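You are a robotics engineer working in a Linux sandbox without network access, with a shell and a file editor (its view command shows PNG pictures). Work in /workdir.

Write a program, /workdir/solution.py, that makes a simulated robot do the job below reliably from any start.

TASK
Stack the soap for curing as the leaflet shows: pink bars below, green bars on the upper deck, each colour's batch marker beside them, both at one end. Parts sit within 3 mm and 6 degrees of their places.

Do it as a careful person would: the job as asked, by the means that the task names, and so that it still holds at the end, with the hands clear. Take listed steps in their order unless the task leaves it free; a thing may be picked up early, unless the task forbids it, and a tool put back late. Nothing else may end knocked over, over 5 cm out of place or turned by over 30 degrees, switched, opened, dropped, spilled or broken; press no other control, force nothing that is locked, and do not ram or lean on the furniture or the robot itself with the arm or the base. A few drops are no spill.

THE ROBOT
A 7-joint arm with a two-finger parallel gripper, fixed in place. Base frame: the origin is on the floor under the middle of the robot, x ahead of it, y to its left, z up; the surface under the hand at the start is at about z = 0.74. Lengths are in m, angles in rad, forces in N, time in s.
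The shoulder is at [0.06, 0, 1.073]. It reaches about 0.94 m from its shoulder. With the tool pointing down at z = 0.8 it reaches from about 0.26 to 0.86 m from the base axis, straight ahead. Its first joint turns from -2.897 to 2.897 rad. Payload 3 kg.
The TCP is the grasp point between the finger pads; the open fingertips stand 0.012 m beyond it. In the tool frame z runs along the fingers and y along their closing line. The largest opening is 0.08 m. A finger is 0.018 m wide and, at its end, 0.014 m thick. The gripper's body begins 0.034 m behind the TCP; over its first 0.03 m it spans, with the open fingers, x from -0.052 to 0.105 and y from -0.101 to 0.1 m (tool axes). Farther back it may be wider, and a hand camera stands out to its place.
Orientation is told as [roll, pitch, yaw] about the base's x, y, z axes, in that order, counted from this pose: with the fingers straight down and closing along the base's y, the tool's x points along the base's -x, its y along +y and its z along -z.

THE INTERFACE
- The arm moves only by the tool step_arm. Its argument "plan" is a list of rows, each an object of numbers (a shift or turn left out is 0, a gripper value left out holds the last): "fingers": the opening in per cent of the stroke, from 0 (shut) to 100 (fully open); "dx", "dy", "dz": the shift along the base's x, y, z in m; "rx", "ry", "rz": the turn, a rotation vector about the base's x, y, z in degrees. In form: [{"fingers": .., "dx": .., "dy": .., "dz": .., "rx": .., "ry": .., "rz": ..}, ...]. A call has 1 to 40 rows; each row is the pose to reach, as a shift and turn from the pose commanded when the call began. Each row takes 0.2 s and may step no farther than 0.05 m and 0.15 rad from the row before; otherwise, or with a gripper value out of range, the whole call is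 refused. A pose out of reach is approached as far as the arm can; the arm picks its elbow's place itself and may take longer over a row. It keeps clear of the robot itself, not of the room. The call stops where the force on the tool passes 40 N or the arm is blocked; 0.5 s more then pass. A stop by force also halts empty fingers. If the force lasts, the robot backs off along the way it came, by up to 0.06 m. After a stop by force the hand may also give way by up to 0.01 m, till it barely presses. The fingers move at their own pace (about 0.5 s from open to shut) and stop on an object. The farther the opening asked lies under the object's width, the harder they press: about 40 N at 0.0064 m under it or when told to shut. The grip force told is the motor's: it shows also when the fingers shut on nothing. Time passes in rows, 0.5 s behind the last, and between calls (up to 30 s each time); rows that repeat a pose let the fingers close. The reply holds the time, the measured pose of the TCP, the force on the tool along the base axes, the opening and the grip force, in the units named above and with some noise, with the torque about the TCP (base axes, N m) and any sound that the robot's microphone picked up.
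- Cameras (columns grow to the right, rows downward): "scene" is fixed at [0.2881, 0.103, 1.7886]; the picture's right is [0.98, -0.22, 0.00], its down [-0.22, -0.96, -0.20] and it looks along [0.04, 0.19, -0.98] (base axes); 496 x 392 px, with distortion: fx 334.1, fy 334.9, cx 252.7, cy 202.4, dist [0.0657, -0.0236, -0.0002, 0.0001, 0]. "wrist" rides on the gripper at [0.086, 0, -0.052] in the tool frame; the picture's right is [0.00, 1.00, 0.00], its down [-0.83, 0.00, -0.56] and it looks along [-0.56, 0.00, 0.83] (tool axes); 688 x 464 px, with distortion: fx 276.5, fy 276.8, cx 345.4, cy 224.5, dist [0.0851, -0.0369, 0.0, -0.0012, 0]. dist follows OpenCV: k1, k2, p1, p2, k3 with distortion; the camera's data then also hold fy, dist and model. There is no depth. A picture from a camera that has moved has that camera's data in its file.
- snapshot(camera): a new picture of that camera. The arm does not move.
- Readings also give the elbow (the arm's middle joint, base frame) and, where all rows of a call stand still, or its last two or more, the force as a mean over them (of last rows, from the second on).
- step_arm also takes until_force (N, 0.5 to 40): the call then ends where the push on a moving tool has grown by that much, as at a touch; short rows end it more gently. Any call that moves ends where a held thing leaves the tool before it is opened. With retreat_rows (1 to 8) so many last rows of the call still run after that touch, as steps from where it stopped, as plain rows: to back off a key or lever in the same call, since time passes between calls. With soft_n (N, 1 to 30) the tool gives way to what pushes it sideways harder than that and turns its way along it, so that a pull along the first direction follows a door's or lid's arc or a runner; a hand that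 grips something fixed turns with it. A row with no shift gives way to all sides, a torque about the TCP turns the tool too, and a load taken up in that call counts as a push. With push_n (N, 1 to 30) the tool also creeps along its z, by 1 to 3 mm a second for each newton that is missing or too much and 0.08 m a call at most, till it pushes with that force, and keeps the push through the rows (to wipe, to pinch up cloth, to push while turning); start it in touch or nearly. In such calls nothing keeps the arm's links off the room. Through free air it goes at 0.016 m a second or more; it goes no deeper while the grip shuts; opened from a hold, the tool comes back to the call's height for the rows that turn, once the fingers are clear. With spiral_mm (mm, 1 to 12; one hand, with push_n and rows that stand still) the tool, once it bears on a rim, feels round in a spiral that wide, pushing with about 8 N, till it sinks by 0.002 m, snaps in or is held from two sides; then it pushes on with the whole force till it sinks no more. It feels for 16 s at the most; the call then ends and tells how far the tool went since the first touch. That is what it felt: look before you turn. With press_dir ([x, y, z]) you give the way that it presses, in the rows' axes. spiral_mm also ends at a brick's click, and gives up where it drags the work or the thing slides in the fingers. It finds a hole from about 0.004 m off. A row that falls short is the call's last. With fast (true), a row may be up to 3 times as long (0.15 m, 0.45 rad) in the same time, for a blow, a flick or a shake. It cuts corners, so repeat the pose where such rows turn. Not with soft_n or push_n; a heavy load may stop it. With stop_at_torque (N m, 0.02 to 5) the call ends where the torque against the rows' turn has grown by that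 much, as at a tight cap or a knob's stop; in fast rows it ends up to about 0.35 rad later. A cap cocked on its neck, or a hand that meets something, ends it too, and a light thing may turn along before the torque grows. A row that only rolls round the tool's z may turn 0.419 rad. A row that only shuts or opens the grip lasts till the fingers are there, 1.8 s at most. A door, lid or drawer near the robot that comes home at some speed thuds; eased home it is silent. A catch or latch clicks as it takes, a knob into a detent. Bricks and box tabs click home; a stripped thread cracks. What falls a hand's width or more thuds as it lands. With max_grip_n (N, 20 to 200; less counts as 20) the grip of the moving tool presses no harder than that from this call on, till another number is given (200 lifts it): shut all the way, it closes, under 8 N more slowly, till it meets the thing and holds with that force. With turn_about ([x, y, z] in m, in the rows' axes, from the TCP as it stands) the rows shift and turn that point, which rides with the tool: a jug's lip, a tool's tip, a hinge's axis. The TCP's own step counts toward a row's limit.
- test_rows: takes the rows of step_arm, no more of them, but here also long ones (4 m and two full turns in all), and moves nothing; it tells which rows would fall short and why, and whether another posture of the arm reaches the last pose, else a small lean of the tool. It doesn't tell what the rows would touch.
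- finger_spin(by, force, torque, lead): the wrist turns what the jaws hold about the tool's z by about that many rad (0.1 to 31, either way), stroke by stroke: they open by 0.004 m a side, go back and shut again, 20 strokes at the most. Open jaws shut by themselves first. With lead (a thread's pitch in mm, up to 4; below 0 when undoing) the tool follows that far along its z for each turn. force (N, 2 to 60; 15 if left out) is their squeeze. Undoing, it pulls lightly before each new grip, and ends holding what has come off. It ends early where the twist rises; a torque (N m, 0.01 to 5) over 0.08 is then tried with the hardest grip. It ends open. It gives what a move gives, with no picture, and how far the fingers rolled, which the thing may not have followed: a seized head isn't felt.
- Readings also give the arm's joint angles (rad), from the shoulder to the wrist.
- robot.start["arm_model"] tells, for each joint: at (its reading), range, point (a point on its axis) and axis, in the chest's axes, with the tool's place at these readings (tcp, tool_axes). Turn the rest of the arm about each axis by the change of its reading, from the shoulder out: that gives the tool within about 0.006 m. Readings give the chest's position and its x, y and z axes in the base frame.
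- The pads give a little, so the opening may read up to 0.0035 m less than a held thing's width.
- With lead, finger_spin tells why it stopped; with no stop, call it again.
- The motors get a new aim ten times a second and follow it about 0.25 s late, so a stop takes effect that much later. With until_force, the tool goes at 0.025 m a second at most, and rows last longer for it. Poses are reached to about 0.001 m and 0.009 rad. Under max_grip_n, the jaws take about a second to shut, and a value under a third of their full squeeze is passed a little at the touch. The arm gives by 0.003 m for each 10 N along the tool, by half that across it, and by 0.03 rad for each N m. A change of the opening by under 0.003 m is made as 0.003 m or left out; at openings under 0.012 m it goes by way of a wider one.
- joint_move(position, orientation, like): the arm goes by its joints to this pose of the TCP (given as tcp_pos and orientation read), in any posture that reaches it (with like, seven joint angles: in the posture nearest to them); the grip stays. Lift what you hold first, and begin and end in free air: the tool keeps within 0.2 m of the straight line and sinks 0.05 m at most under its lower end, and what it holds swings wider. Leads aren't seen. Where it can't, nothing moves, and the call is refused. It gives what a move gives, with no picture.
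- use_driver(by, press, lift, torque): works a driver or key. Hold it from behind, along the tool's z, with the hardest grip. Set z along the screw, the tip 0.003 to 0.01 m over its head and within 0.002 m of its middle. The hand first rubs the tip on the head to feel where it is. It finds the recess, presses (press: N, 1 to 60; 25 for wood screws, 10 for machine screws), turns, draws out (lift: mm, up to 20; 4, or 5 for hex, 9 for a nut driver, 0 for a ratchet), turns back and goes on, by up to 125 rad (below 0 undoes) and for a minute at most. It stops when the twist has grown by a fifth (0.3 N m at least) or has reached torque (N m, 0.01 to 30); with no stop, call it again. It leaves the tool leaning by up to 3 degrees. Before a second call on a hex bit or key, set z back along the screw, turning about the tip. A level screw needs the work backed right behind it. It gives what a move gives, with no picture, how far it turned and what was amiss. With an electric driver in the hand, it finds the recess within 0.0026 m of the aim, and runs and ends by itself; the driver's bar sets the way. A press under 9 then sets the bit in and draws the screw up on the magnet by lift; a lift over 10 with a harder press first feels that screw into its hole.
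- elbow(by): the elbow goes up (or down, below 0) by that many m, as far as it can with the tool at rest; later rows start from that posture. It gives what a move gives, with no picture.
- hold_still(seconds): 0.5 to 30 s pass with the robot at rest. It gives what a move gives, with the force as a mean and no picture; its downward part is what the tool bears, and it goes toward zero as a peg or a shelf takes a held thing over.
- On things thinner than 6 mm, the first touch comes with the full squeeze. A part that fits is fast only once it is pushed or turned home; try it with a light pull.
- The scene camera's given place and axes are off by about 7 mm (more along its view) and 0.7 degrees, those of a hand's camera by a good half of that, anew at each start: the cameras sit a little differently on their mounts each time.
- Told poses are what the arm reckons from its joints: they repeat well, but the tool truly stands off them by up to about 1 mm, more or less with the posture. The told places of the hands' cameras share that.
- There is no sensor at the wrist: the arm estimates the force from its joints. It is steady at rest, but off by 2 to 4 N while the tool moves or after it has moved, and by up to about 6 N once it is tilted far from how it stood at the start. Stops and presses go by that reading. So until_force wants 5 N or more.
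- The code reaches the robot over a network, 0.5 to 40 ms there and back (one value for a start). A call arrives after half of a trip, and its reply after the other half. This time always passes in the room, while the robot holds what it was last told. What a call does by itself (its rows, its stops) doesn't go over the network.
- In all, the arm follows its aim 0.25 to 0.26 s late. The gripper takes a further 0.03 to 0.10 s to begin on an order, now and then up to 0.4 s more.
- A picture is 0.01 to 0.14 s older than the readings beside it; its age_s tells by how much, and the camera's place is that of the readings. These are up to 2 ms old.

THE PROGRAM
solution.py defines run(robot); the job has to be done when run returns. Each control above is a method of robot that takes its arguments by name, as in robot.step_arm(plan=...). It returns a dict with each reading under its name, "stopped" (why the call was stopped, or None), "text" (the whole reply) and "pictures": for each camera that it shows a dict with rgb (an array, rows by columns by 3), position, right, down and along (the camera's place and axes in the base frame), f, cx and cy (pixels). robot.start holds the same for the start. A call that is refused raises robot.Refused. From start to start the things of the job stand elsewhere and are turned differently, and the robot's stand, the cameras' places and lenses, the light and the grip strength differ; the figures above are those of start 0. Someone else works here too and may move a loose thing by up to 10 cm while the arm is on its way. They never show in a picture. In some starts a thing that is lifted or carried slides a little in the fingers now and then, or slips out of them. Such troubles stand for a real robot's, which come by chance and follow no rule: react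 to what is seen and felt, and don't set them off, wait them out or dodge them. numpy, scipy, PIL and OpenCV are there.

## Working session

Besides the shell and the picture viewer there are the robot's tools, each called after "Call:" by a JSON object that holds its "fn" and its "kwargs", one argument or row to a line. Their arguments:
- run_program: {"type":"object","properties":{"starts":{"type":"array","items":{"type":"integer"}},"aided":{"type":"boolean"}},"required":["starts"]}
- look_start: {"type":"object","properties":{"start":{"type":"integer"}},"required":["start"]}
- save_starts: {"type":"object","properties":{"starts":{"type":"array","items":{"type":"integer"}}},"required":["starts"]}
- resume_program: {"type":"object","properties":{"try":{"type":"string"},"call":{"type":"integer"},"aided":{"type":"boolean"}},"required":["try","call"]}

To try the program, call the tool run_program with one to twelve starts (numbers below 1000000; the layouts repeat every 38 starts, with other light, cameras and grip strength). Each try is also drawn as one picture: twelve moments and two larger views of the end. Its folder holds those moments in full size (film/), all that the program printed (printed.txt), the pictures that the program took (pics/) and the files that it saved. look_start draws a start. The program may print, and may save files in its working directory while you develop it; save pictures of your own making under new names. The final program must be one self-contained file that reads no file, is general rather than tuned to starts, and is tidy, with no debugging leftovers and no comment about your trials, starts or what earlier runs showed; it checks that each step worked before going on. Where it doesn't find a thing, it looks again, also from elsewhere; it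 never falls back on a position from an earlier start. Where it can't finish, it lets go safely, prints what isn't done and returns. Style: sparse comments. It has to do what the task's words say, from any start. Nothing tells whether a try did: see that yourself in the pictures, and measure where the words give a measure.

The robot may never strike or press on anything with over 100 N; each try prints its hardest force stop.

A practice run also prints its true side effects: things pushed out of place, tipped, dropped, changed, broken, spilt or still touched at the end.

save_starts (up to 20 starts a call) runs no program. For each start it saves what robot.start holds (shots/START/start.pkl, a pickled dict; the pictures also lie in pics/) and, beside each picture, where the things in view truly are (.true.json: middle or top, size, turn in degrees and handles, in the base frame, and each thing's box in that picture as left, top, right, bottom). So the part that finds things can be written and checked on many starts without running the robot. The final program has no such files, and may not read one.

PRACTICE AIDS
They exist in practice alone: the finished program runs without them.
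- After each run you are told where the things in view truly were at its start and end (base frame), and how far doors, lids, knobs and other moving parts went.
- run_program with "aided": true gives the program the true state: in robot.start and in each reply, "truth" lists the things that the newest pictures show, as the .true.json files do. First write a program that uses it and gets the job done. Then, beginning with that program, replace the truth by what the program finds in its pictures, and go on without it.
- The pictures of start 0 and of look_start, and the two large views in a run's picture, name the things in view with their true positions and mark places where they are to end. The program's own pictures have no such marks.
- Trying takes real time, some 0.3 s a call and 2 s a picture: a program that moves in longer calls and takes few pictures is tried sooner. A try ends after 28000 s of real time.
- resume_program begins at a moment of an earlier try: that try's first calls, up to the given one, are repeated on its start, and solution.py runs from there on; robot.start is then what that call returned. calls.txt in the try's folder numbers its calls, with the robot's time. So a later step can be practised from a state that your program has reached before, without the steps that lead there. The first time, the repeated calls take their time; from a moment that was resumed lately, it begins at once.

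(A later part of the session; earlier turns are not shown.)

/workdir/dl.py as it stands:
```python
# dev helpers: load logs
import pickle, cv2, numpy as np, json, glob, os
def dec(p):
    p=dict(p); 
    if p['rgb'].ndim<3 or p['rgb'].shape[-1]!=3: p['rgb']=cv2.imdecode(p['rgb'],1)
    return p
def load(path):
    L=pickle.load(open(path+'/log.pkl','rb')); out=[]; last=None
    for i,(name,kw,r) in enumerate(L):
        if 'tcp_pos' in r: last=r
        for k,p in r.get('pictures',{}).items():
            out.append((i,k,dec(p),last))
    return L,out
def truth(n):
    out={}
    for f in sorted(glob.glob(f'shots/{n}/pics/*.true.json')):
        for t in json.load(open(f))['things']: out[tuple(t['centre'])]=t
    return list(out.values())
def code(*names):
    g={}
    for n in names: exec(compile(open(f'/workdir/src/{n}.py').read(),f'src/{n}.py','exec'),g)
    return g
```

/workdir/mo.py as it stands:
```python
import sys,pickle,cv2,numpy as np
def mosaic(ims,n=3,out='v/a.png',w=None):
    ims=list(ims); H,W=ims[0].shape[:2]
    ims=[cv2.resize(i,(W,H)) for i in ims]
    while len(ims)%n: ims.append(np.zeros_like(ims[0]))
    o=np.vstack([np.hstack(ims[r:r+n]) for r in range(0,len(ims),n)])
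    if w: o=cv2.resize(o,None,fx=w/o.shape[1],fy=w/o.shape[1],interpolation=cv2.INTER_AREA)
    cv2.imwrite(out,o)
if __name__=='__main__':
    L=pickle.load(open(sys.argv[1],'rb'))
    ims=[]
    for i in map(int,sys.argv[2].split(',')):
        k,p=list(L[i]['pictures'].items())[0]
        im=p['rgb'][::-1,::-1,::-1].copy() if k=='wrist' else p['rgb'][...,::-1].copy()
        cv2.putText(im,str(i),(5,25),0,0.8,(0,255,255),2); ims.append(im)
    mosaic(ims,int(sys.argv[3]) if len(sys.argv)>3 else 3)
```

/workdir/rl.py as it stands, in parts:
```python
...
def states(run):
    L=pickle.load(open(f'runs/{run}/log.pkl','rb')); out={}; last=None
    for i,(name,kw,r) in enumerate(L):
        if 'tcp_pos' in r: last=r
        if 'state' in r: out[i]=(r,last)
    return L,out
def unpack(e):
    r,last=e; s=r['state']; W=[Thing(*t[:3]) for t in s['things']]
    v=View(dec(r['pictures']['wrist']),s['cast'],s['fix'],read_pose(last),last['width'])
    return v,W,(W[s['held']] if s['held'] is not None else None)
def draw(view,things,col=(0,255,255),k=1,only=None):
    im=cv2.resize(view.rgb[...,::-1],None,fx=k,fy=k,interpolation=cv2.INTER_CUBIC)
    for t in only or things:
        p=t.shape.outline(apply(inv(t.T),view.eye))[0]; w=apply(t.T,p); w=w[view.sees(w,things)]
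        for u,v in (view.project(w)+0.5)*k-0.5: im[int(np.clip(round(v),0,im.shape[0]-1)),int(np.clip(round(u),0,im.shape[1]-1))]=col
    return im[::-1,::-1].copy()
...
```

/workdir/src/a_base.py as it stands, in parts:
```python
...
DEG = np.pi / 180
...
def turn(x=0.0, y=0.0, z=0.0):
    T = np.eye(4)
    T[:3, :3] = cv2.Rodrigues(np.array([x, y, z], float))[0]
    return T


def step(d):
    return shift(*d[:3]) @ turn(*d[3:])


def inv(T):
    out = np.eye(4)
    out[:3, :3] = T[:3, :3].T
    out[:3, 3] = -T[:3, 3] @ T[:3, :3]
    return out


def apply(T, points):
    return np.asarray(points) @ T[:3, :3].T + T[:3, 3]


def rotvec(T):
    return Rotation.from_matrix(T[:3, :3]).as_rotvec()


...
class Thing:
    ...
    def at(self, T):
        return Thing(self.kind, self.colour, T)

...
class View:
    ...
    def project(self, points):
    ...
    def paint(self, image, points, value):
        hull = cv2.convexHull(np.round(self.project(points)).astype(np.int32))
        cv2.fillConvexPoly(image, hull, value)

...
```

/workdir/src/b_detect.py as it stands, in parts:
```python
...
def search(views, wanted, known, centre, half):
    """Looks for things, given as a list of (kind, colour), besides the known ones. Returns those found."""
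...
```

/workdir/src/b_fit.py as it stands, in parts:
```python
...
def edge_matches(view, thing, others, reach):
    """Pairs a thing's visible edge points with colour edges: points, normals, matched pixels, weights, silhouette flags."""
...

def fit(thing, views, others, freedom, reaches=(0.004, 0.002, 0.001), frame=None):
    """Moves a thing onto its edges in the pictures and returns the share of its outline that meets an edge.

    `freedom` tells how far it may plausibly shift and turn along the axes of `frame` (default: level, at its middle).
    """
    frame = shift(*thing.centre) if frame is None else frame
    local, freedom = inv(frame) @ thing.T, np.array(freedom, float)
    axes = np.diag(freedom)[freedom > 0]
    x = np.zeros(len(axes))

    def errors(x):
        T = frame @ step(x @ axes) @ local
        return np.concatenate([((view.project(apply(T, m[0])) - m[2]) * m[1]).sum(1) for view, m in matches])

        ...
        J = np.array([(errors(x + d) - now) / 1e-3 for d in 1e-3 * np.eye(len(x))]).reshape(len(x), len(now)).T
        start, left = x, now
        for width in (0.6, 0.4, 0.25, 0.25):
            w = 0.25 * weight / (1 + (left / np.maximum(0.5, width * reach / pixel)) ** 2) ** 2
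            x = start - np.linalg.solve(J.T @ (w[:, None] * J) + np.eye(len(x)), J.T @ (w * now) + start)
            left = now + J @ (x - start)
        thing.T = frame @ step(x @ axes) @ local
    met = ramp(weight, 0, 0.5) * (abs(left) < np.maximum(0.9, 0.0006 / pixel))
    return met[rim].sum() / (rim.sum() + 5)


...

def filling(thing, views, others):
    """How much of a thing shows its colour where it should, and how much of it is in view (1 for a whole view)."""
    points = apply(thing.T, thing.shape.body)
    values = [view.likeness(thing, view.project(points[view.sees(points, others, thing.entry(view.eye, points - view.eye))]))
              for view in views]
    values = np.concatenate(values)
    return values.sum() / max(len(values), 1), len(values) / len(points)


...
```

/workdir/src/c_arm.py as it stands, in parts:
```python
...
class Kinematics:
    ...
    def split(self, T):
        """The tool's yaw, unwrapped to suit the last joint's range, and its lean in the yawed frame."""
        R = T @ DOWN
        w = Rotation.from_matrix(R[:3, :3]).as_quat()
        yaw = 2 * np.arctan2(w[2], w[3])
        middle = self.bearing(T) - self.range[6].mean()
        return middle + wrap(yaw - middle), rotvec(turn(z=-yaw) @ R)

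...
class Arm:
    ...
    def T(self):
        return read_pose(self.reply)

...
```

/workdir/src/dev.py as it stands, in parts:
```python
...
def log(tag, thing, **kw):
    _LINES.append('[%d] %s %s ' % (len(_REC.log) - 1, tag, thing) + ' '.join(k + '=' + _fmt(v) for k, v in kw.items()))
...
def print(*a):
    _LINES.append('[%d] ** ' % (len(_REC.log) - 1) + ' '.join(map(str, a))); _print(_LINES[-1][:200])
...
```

View /workdir/v/b.png

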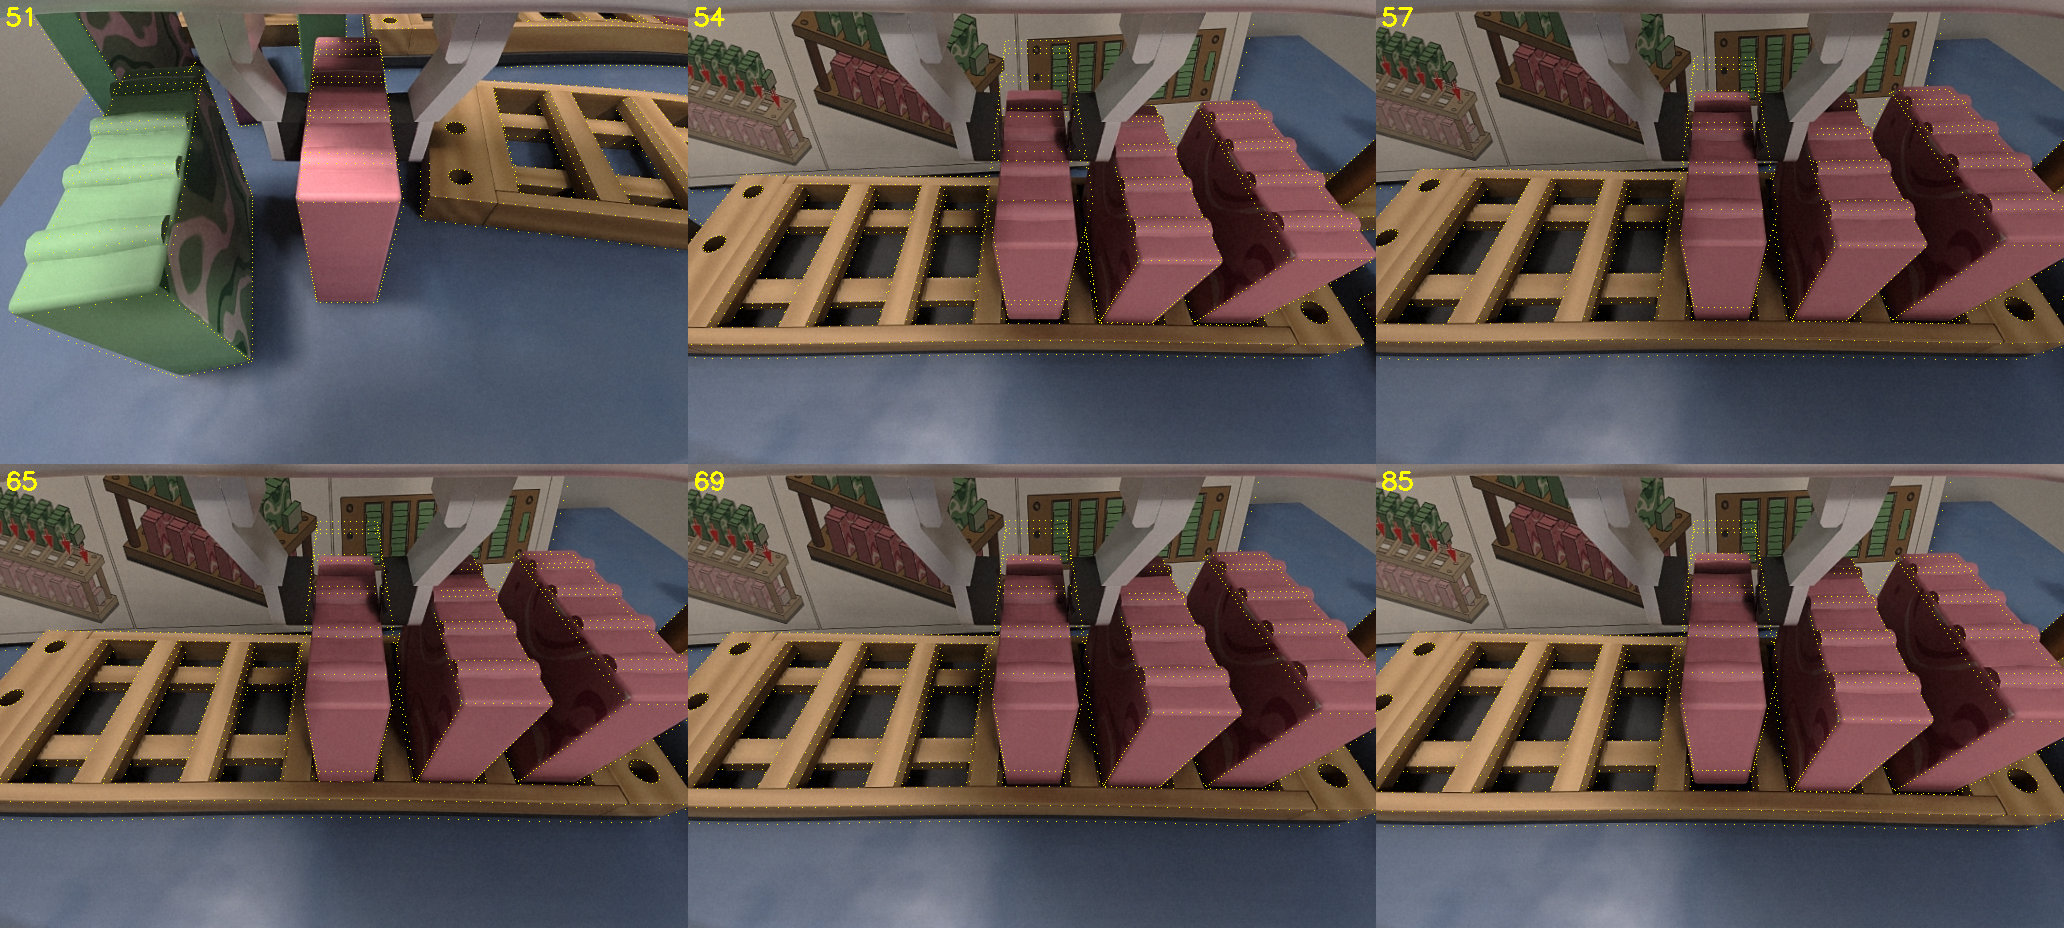

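View /workdir/v/a.png

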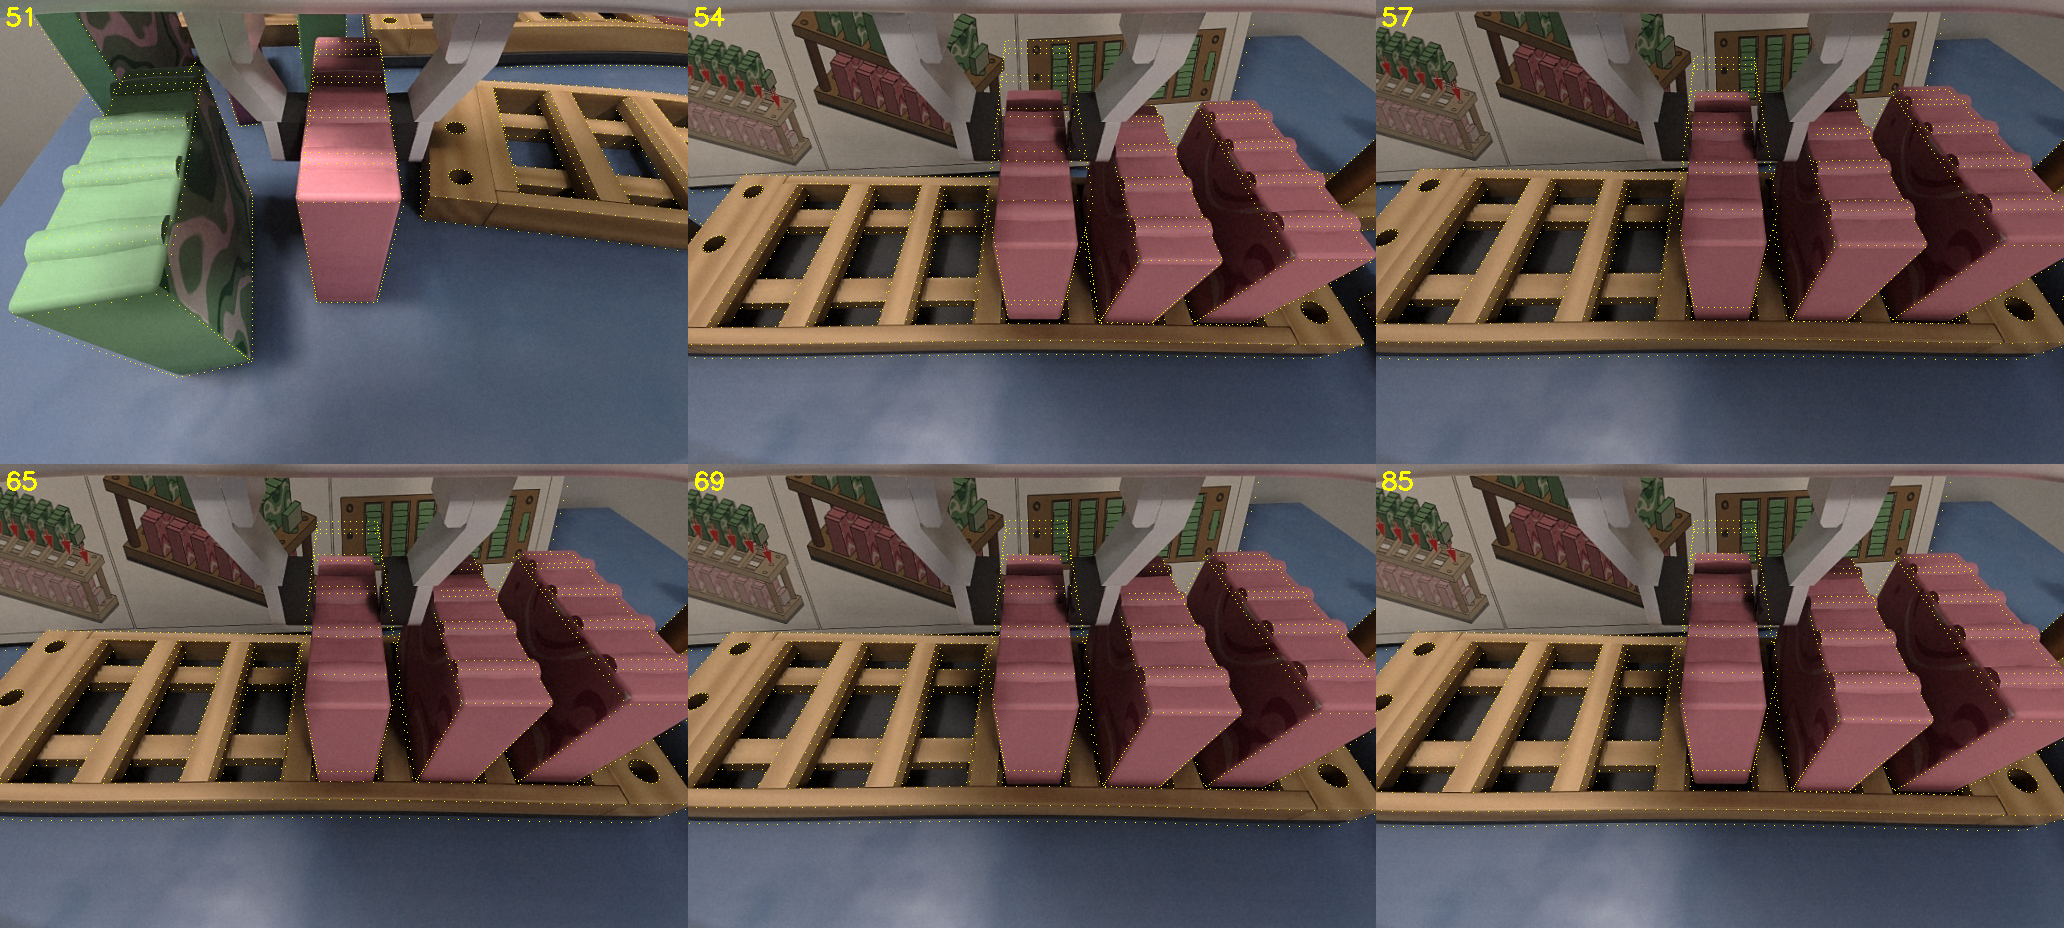

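```bash
cd /workdir; python rl.py 010_start2 266,269,271,273,275,279 3 2>&1 | tail -1; python - <<'E'
from rl import *
from mo import mosaic
L,S=states('010_start2'); ks=[i for i in S if 266<=i<=284]; print(ks)
ims=[]
for i in [ks[0],ks[1],ks[3],ks[4],ks[7]]:
    v,W,h=unpack(S[i]); ims.append(draw(v,W))
L,S=states('010_start9'); v,W,h=unpack(S[83]); im=draw(v,W)
for c,col in (('pink',(255,0,255)),('green',(0,255,0))):
    m=(v.like[c]>0.7).astype('u1')[::-1,::-1].copy(); cv2.drawContours(im,cv2.findContours(m,cv2.RETR_LIST,cv2.CHAIN_APPROX_NONE)[0],-1,col,1)
ims.append(im); mosaic(ims,3)
E
grep load runs/010_start0/log.txt | awk '{split($0,a,"kept="); split(a[2],b," "); if (b[1]<0.62) print}' | cut -c1-140
```

```text
KeyError: 279
[266, 269, 271, 273, 275, 278, 280, 282, 284]
[117] load post kept=0.52 e=(0.0 0.2 0.1) best=0.56 d=(-4.8 0.3 1.9) r=(0.0 5.1 -0.0)
[147] load pink marker kept=0.39 e=(-0.1 -0.0 -0.1) best=0.78 d=(-2.1 -0.3 1.8) r=(0.0 3.5 0.0)
[161] load pink marker kept=0.53 e=(0.0 -0.1 0.0) best=0.71 d=(-0.4 -0.5 2.5) r=(0.0 0.0 0.0)
[164] load pink marker kept=0.47 e=(-0.0 0.0 -0.0) best=0.60 d=(-0.1 0.1 -1.5) r=(0.0 5.3 -0.0)
[175] load pink marker kept=0.60 e=(-0.1 -0.0 -0.1) best=0.92 d=(-2.2 -0.1 0.6) r=(0.0 1.3 0.0)
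[190] load post kept=0.22 e=(0.0 0.0 0.0) best=0.68 d=(-2.0 1.0 1.6) r=(0.0 1.0 -0.0)
[216] load post kept=0.50 e=(0.0 0.1 0.0) best=0.63 d=(-3.3 0.5 -1.1) r=(0.0 2.9 -0.0)
[226] load post kept=0.60 e=(-0.0 0.5 -0.0) best=0.60 d=(-3.9 0.5 -0.6) r=(0.0 3.3 -0.0)
[240] load deck kept=0.60 e=(0.5 0.4 -0.1) best=0.57 d=(0.2 0.8 0.1) r=(-0.0 -0.2 -0.0)
[243] load deck kept=0.61 e=(0.1 -0.0 -0.1) best=0.60 d=(0.3 0.8 -0.2) r=(0.0 -0.1 0.1)
[256] load green marker kept=0.26 e=(0.0 -0.0 -0.0) best=0.58 d=(-4.6 -0.8 9.3) r=(0.0 -1.3 -0.0)
[259] load green marker kept=0.53 e=(-0.0 0.0 0.0) best=0.82 d=(4.0 0.7 5.3) r=(-0.0 3.2 0.0)
[365] load green bar kept=0.20 e=(-0.0 0.1 -0.1) best=0.92 d=(1.4 0.9 0.2) r=(-0.1 -0.5 0.0)
```

View /workdir/v/a.png

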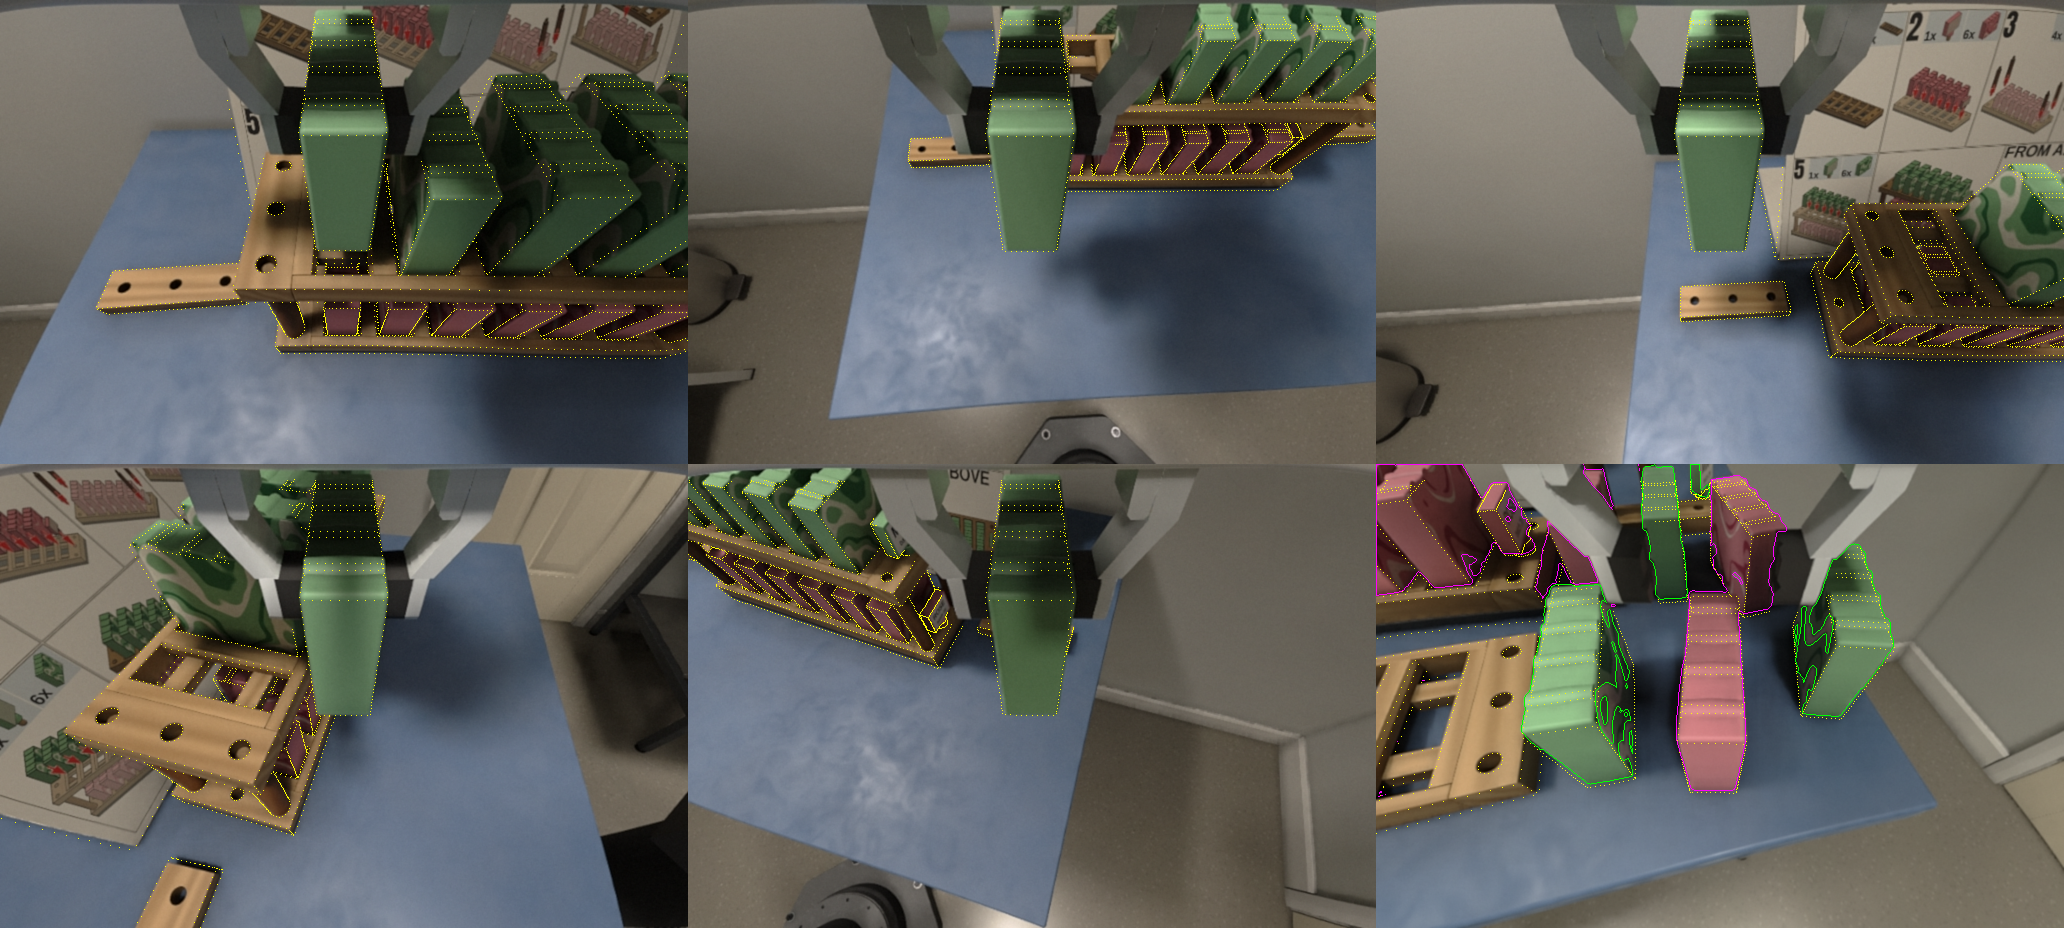

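```bash
cd /workdir; cat > t14.py <<'E'
from rl import *
from mo import mosaic
L,S=states(sys.argv[1]); ims=[]
for i in map(int,sys.argv[2].split(',')):
    view,things,h=unpack(S[i]); im=view.rgb[...,::-1].copy()
    for colour in ("pink","green"):
        known = 1 - view.free
        for thing in things:
            if thing.colour in (colour, "white"):
                for solid in thing.shape.solids: view.paint(known, apply(thing.T, solid.swollen), 1)
        m=cv2.erode(((view.like[colour] > 0.7) & (known == 0)).astype(np.uint8), np.ones((5, 5)))
        im[m>0]=(0,255,255) if colour=='pink' else (255,255,0)
    ims+= [im[::-1,::-1],view.rgb[::-1,::-1,::-1]]
mosaic(ims,2)
E
python t14.py 010_start9 83
```

```text
(no output)
```

View /workdir/v/a.png

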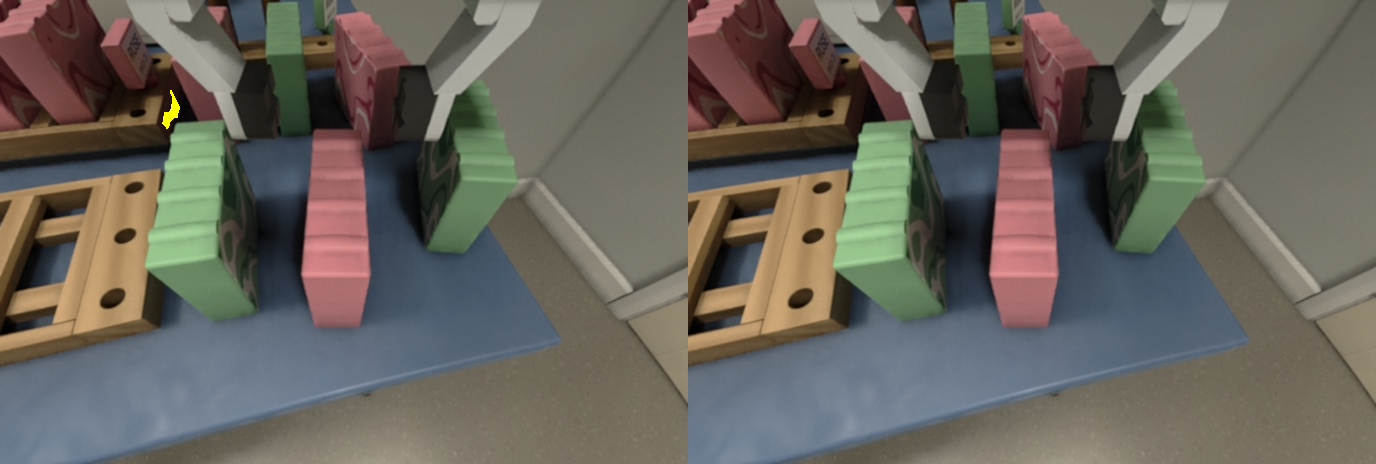

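```bash
cd /workdir; python - <<'E'
p='src/b_fit.py'; s=open(p).read()
s=s.replace('''def fit(thing, views, others, freedom, reaches=(0.004, 0.002, 0.001), frame=None):''','''def fit(thing, views, others, freedom, reaches=(0.004, 0.002, 0.001), frame=None, telling=None):''')
s=s.replace('''along the axes of `frame` (default: level, at its middle).
''','''along the axes of `frame` (default: level, at its middle).
    With `telling`, one of these axes, the edges that tell the shift along it count most.
''')
s=s.replace('''    return met[rim].sum() / (rim.sum() + 5)
''','''    share = rim * (1 if telling is None else 0.1 + (J[:, telling] * pixel / freedom[telling]) ** 2 * 3)
    return met @ share / (share.sum() + 5)
''')
s=s.replace('''def filling(''','''def find_slide(thing, view, others):
    """How a held thing has slid, mostly downward and little across: as a change of pose, and its support."""
    down = -view.tool[2, :3]
    frame = view.tool @ turn(y=np.arctan2(down[0], down[2]))
    slender = thing.kind == "post"
    freedom = np.array((0.0003, 0.0005, 0.01, 0.003, 0.005, 0.003) if slender else (0.001, 0.0007, 0.01, 0.003, 0.03, 0.003))

    def attempt(offset):
        trial = thing.at(frame @ step(offset) @ inv(frame) @ thing.T)
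        support = fit(trial, [view], others, freedom, frame=frame, telling=2)
        change = inv(frame) @ trial.T @ inv(thing.T) @ frame
        oddness = 15 * abs(change[0, 3]) + 0.6 * abs(rotvec(change)[1]) + 2 * abs(change[2, 3]) + 30 * max(0, -change[2, 3] - 0.002)
        return support - min(0.25, oddness * (1 + slender)), support, np.r_[change[:3, 3], rotvec(change)]

    tries = [attempt((0, 0, z, 0, 0, 0)) for z in np.arange(0, 0.04 if slender else 0.026, 0.003)]
    for _ in range(3):
        best = max(tries, key=lambda t: t[0])
        tries += [attempt(best[2] + (x, 0, z, 0, a, 0)) for x, z, a in (
            (0.003, 0, 0), (-0.003, 0, 0), (0, 0.002, 0), (0, -0.002, 0), (0, 0, 0.08), (0, 0, -0.08), (0, 0, 0.2), (0, 0, -0.2))]
        if max(t[0] for t in tries) < best[0] + 0.01:
            break
    _, support, offset = max(tries, key=lambda t: t[0])
    return frame @ step(offset) @ inv(frame), support


def filling(''')
open(p,'w').write(s)
E
cat > t15.py <<'E'
from rl import *
import re
for run in sys.argv[1:]:
    L,S=states(run); lines=open(f'runs/{run}/log.txt').read().split('\n'); first=False; print(run)
    for l in lines:
        m=re.match(r'\[(\d+)\] (\w+) ',l)
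        if not m: continue
        i,tag=int(m[1]),m[2]
        if tag=='grip': first=True; print()
        if tag=='load':
            v,W,h=unpack(S[i]); o=[t for t in W if t is not h]
            if first: shown=H=inv(v.tool)@h.T; print(i,str(h)[-6:],end=' ')
            t0=time.time(); D,sup=find_slide(h.at(v.tool@shown),v,o); d=inv(v.tool)@D@v.tool
            print('| %.2f (%.1f %.1f %.1f) %.1f°'%(sup,*(1000*d[:3,3]),rotvec(d)[1]/DEG),end=' ')
            if first: shown=d@shown
            first=False; corr=(v.tool@H)[2,3]-h.T[2,3]
        if tag=='down': print('short',re.search(r'short=(\S+)',l)[1],end=' ')
    print()
E
python t15.py 010_start0 010_start10 010_start2| cut -c1-200
```

```text
010_start0

25 nk bar | 0.90 (-0.4 0.6 -1.1) -0.0° | 0.86 (0.5 0.1 0.3) -1.3° short 0.10 
38 nk bar | 0.87 (-0.9 1.0 -0.8) -0.3° | 0.89 (-0.1 0.0 -0.3) 0.3° short 0.10 
51 nk bar | 0.91 (0.9 0.7 -1.3) -0.4° | 0.91 (-0.4 0.3 0.5) -0.2° short -0.00 
64 nk bar | 0.92 (0.5 0.5 -1.2) -0.2° | 0.86 (0.0 0.3 0.4) -0.1° short 0.20 
77 nk bar | 0.79 (0.8 0.6 -0.6) -0.4° | 0.83 (-0.2 0.5 0.4) -0.1° short 0.20 
90 nk bar | 0.89 (0.1 0.8 -1.0) -0.2° | 0.87 (0.0 -0.1 0.3) 0.1° short -0.20 
103 en bar | 0.86 (0.3 0.8 -1.0) -0.9° | 0.82 (0.2 -0.2 0.1) -0.1° short 0.20 
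117 post | 0.60 (0.1 0.2 19.0) -0.0° | 0.54 (0.0 -0.2 0.2) -0.0° short -0.97 
130 en bar | 0.88 (-0.1 0.8 -1.1) -0.4° | 0.88 (-1.0 -0.0 0.2) 0.0° short 0.90 
143 marker | 0.88 (-0.4 0.8 0.1) 0.6° | 0.84 (-0.5 -0.3 0.4) 3.8° short -1.65 
157 marker | 0.56 (-5.4 0.4 14.8) -4.5° | 0.64 (-3.8 -0.2 11.1) 12.0° short -2.51 | 0.52 (-2.2 -0.0 14.4) -0.1° 
172 marker | 0.94 (-0.2 0.1 0.0) 0.1° | 0.97 (-1.3 -0.0 0.3) -1.2° short 9.97 short -0.83 
186 post | 0.67 (-3.0 -0.2 1.2) 0.0° | 0.55 (-0.0 0.8 17.1) -0.0° short -1.56 
200 post | 0.82 (-0.1 0.9 0.2) -0.0° | 0.88 (-0.0 0.2 0.1) -0.0° short -0.10 
213 post | 0.54 (0.0 -0.1 -0.3) 0.0° | 0.64 (-0.1 0.4 18.5) -0.0° short 1.36 
226 post | 0.71 (3.0 0.3 17.2) -0.0° | 0.57 (-0.1 0.2 0.6) -0.0° short -0.15 
240 deck | 0.69 (0.7 1.2 -0.2) 0.0° | 0.68 (0.3 0.1 -0.3) -0.0° short -0.10 
253 marker | 0.92 (-2.1 0.9 0.8) -0.0° | 0.89 (0.5 -0.3 16.0) -0.4° short 17.57 | 0.87 (0.5 -0.2 14.9) 1.0° short -0.57 
270 en bar | 0.90 (0.0 0.6 -1.1) 0.1° | 0.90 (1.6 0.2 -0.0) -0.7° short -0.10 
283 en bar | 0.91 (1.1 0.9 -1.3) -0.6° | 0.91 (-0.4 -0.1 0.5) -0.1° short 0.10 
296 en bar | 0.88 (-0.7 0.8 -0.8) -0.3° 
321 en bar | 0.87 (0.1 0.6 -0.7) -0.7° | 0.88 (-0.1 -0.0 -0.1) 0.1° short 0.72 
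334 en bar | 0.83 (0.3 1.0 -1.1) -0.1° | 0.90 (2.5 -0.4 -0.3) -0.0° short 0.16 
347 en bar | 0.78 (-0.1 0.8 -0.7) -0.1° | 0.82 (2.0 0.1 -0.4) -0.4° short 0.10 
361 en bar | 0.67 (0.4 0.5 -0.5) 0.5° | 0.84 (0.2 0.8 -0.3) 0.8° short -0.03 
375 en bar | 0.88 (-1.2 1.0 -1.0) -0.2° | 0.84 (0.4 -0.5 0.2) 0.3° short -0.10 
010_start10

25 nk bar | 0.62 (-0.8 0.6 13.5) -2.3° | 0.64 (-0.4 -0.1 25.5) -0.6° short 0.20 
38 nk bar | 0.89 (0.1 0.7 -0.6) -0.1° | 0.88 (-0.1 -0.1 -0.0) -0.0° short 0.30 
51 nk bar | 0.91 (0.6 0.5 -1.1) -0.8° | 0.84 (-0.8 0.2 20.8) 1.2° short 15.18 | 0.87 (0.7 0.3 20.2) 1.8° short 15.18 | 0.90 (0.2 0.3 20.8) 1.5° short 14.88 | 0.89 (0.3 -0.1 20.7) 1.0° short 14.78 | 0.
010_start2

26 marker | 0.93 (-1.2 0.3 0.5) 0.3° | 0.89 (-0.8 -0.0 -0.1) -0.6° short -0.79 
41 nk bar | 0.93 (0.3 -0.3 -1.0) -0.5° | 0.88 (-0.3 -0.1 -0.1) 0.2° short -0.10 
54 nk bar | 0.93 (0.5 -0.4 -1.5) -0.3° | 0.87 (-1.2 -0.1 0.1) 0.1° short -0.10 
67 nk bar | 0.92 (1.3 -0.2 -1.5) -0.6° | 0.91 (0.4 -0.0 0.0) -0.1° short 1.07 
80 nk bar | 0.91 (0.6 -0.5 -1.2) -0.6° | 0.89 (0.4 0.1 0.1) 0.1° short 0.40 
93 nk bar | 0.89 (-0.4 -0.5 -1.1) -0.5° | 0.91 (1.5 0.1 -0.5) -0.1° short 0.66 
106 nk bar | 0.93 (1.1 -0.4 -1.3) -0.7° | 0.93 (-0.1 -0.0 -0.2) 0.2° short -0.20 
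119 post | 0.67 (0.0 -0.2 0.0) 4.6° | 0.58 (0.0 -0.2 0.0) 0.0° short -0.10 
133 post | 0.70 (-0.1 0.1 19.2) -0.0° | 0.55 (-0.0 -0.1 -0.3) -0.0° short -0.10 
146 post | 0.47 (-0.0 -0.2 2.1) -0.0° | 0.50 (-0.0 0.1 -0.2) -0.0° short -0.10 
159 post | 0.49 (-0.0 -0.1 2.1) -0.0° | 0.84 (0.0 -0.4 -2.5) 4.6° short -0.20 
172 deck | 0.71 (0.5 -0.3 -0.0) 0.0° | 0.68 (0.4 0.2 -0.6) 0.3° short 0.00 
185 marker | 0.93 (-0.5 -0.2 -0.1) 0.7° | 0.94 (-0.2 -0.5 0.4) -0.1° short 0.10 
198 en bar | 0.91 (1.2 -0.6 -1.6) -0.5° | 0.90 (0.2 0.2 0.1) 0.0° short -0.00 
211 en bar | 0.92 (0.8 -0.4 -1.6) -0.3° | 0.92 (-0.2 0.1 -0.2) -0.3° short -0.20 
224 en bar | 0.62 (-0.3 -0.6 12.6) -2.2° | 0.72 (0.8 -0.1 -2.6) -3.7° short 1.42 
237 en bar | 0.88 (0.6 -0.3 -0.9) -0.5° | 0.91 (1.1 -0.4 -0.9) -0.1° short -0.40 
250 en bar | 0.86 (0.4 -0.5 -0.8) -0.3° | 0.91 (1.5 0.0 -0.7) 0.1° short 0.00 
263 en bar | 0.86 (-0.2 -0.5 -1.0) 0.4° | 0.84 (0.3 0.1 0.6) -0.4° 
```

```bash
cd /workdir; cat > t16.py <<'E'
from rl import *
from mo import mosaic
ims=[]
for a in sys.argv[1:]:
    run,ks=a.split(':'); L,S=states(run)
    for i in map(int,ks.split(',')):
        v,W,h=unpack(S[i]); o=[t for t in W if t is not h]; k=2
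        im=cv2.resize(v.rgb[...,::-1],None,fx=k,fy=k,interpolation=cv2.INTER_CUBIC)
        t=h.at(h.T); s=fit(t,[v],o,(0.001,0.0007,0.001,0.003,0.01,0.003),frame=v.tool,telling=2)
        m=edge_matches(v,t,o,0.001); uv=v.project(apply(t.T,m[0]))
        for p,n,q,w,r,u in zip(*m,uv):
            c=(0,255,0) if w>0.3 and abs((u-q)@n)<1 else (0,0,255)
            cv2.circle(im,tuple(((u+0.5)*k-0.5).round().astype(int).tolist()),2 if r else 0,c,-1)
        im=im[::-1,::-1][0:700,460:900].copy(); cv2.putText(im,'%d %.2f'%(i,s),(5,25),0,0.8,(0,255,255),2); ims.append(im)
mosaic(ims,4)
E
python t16.py 010_start10:25,28 010_start2:224,133,146 010_start0:157,161,216
```

```text
(no output)
```

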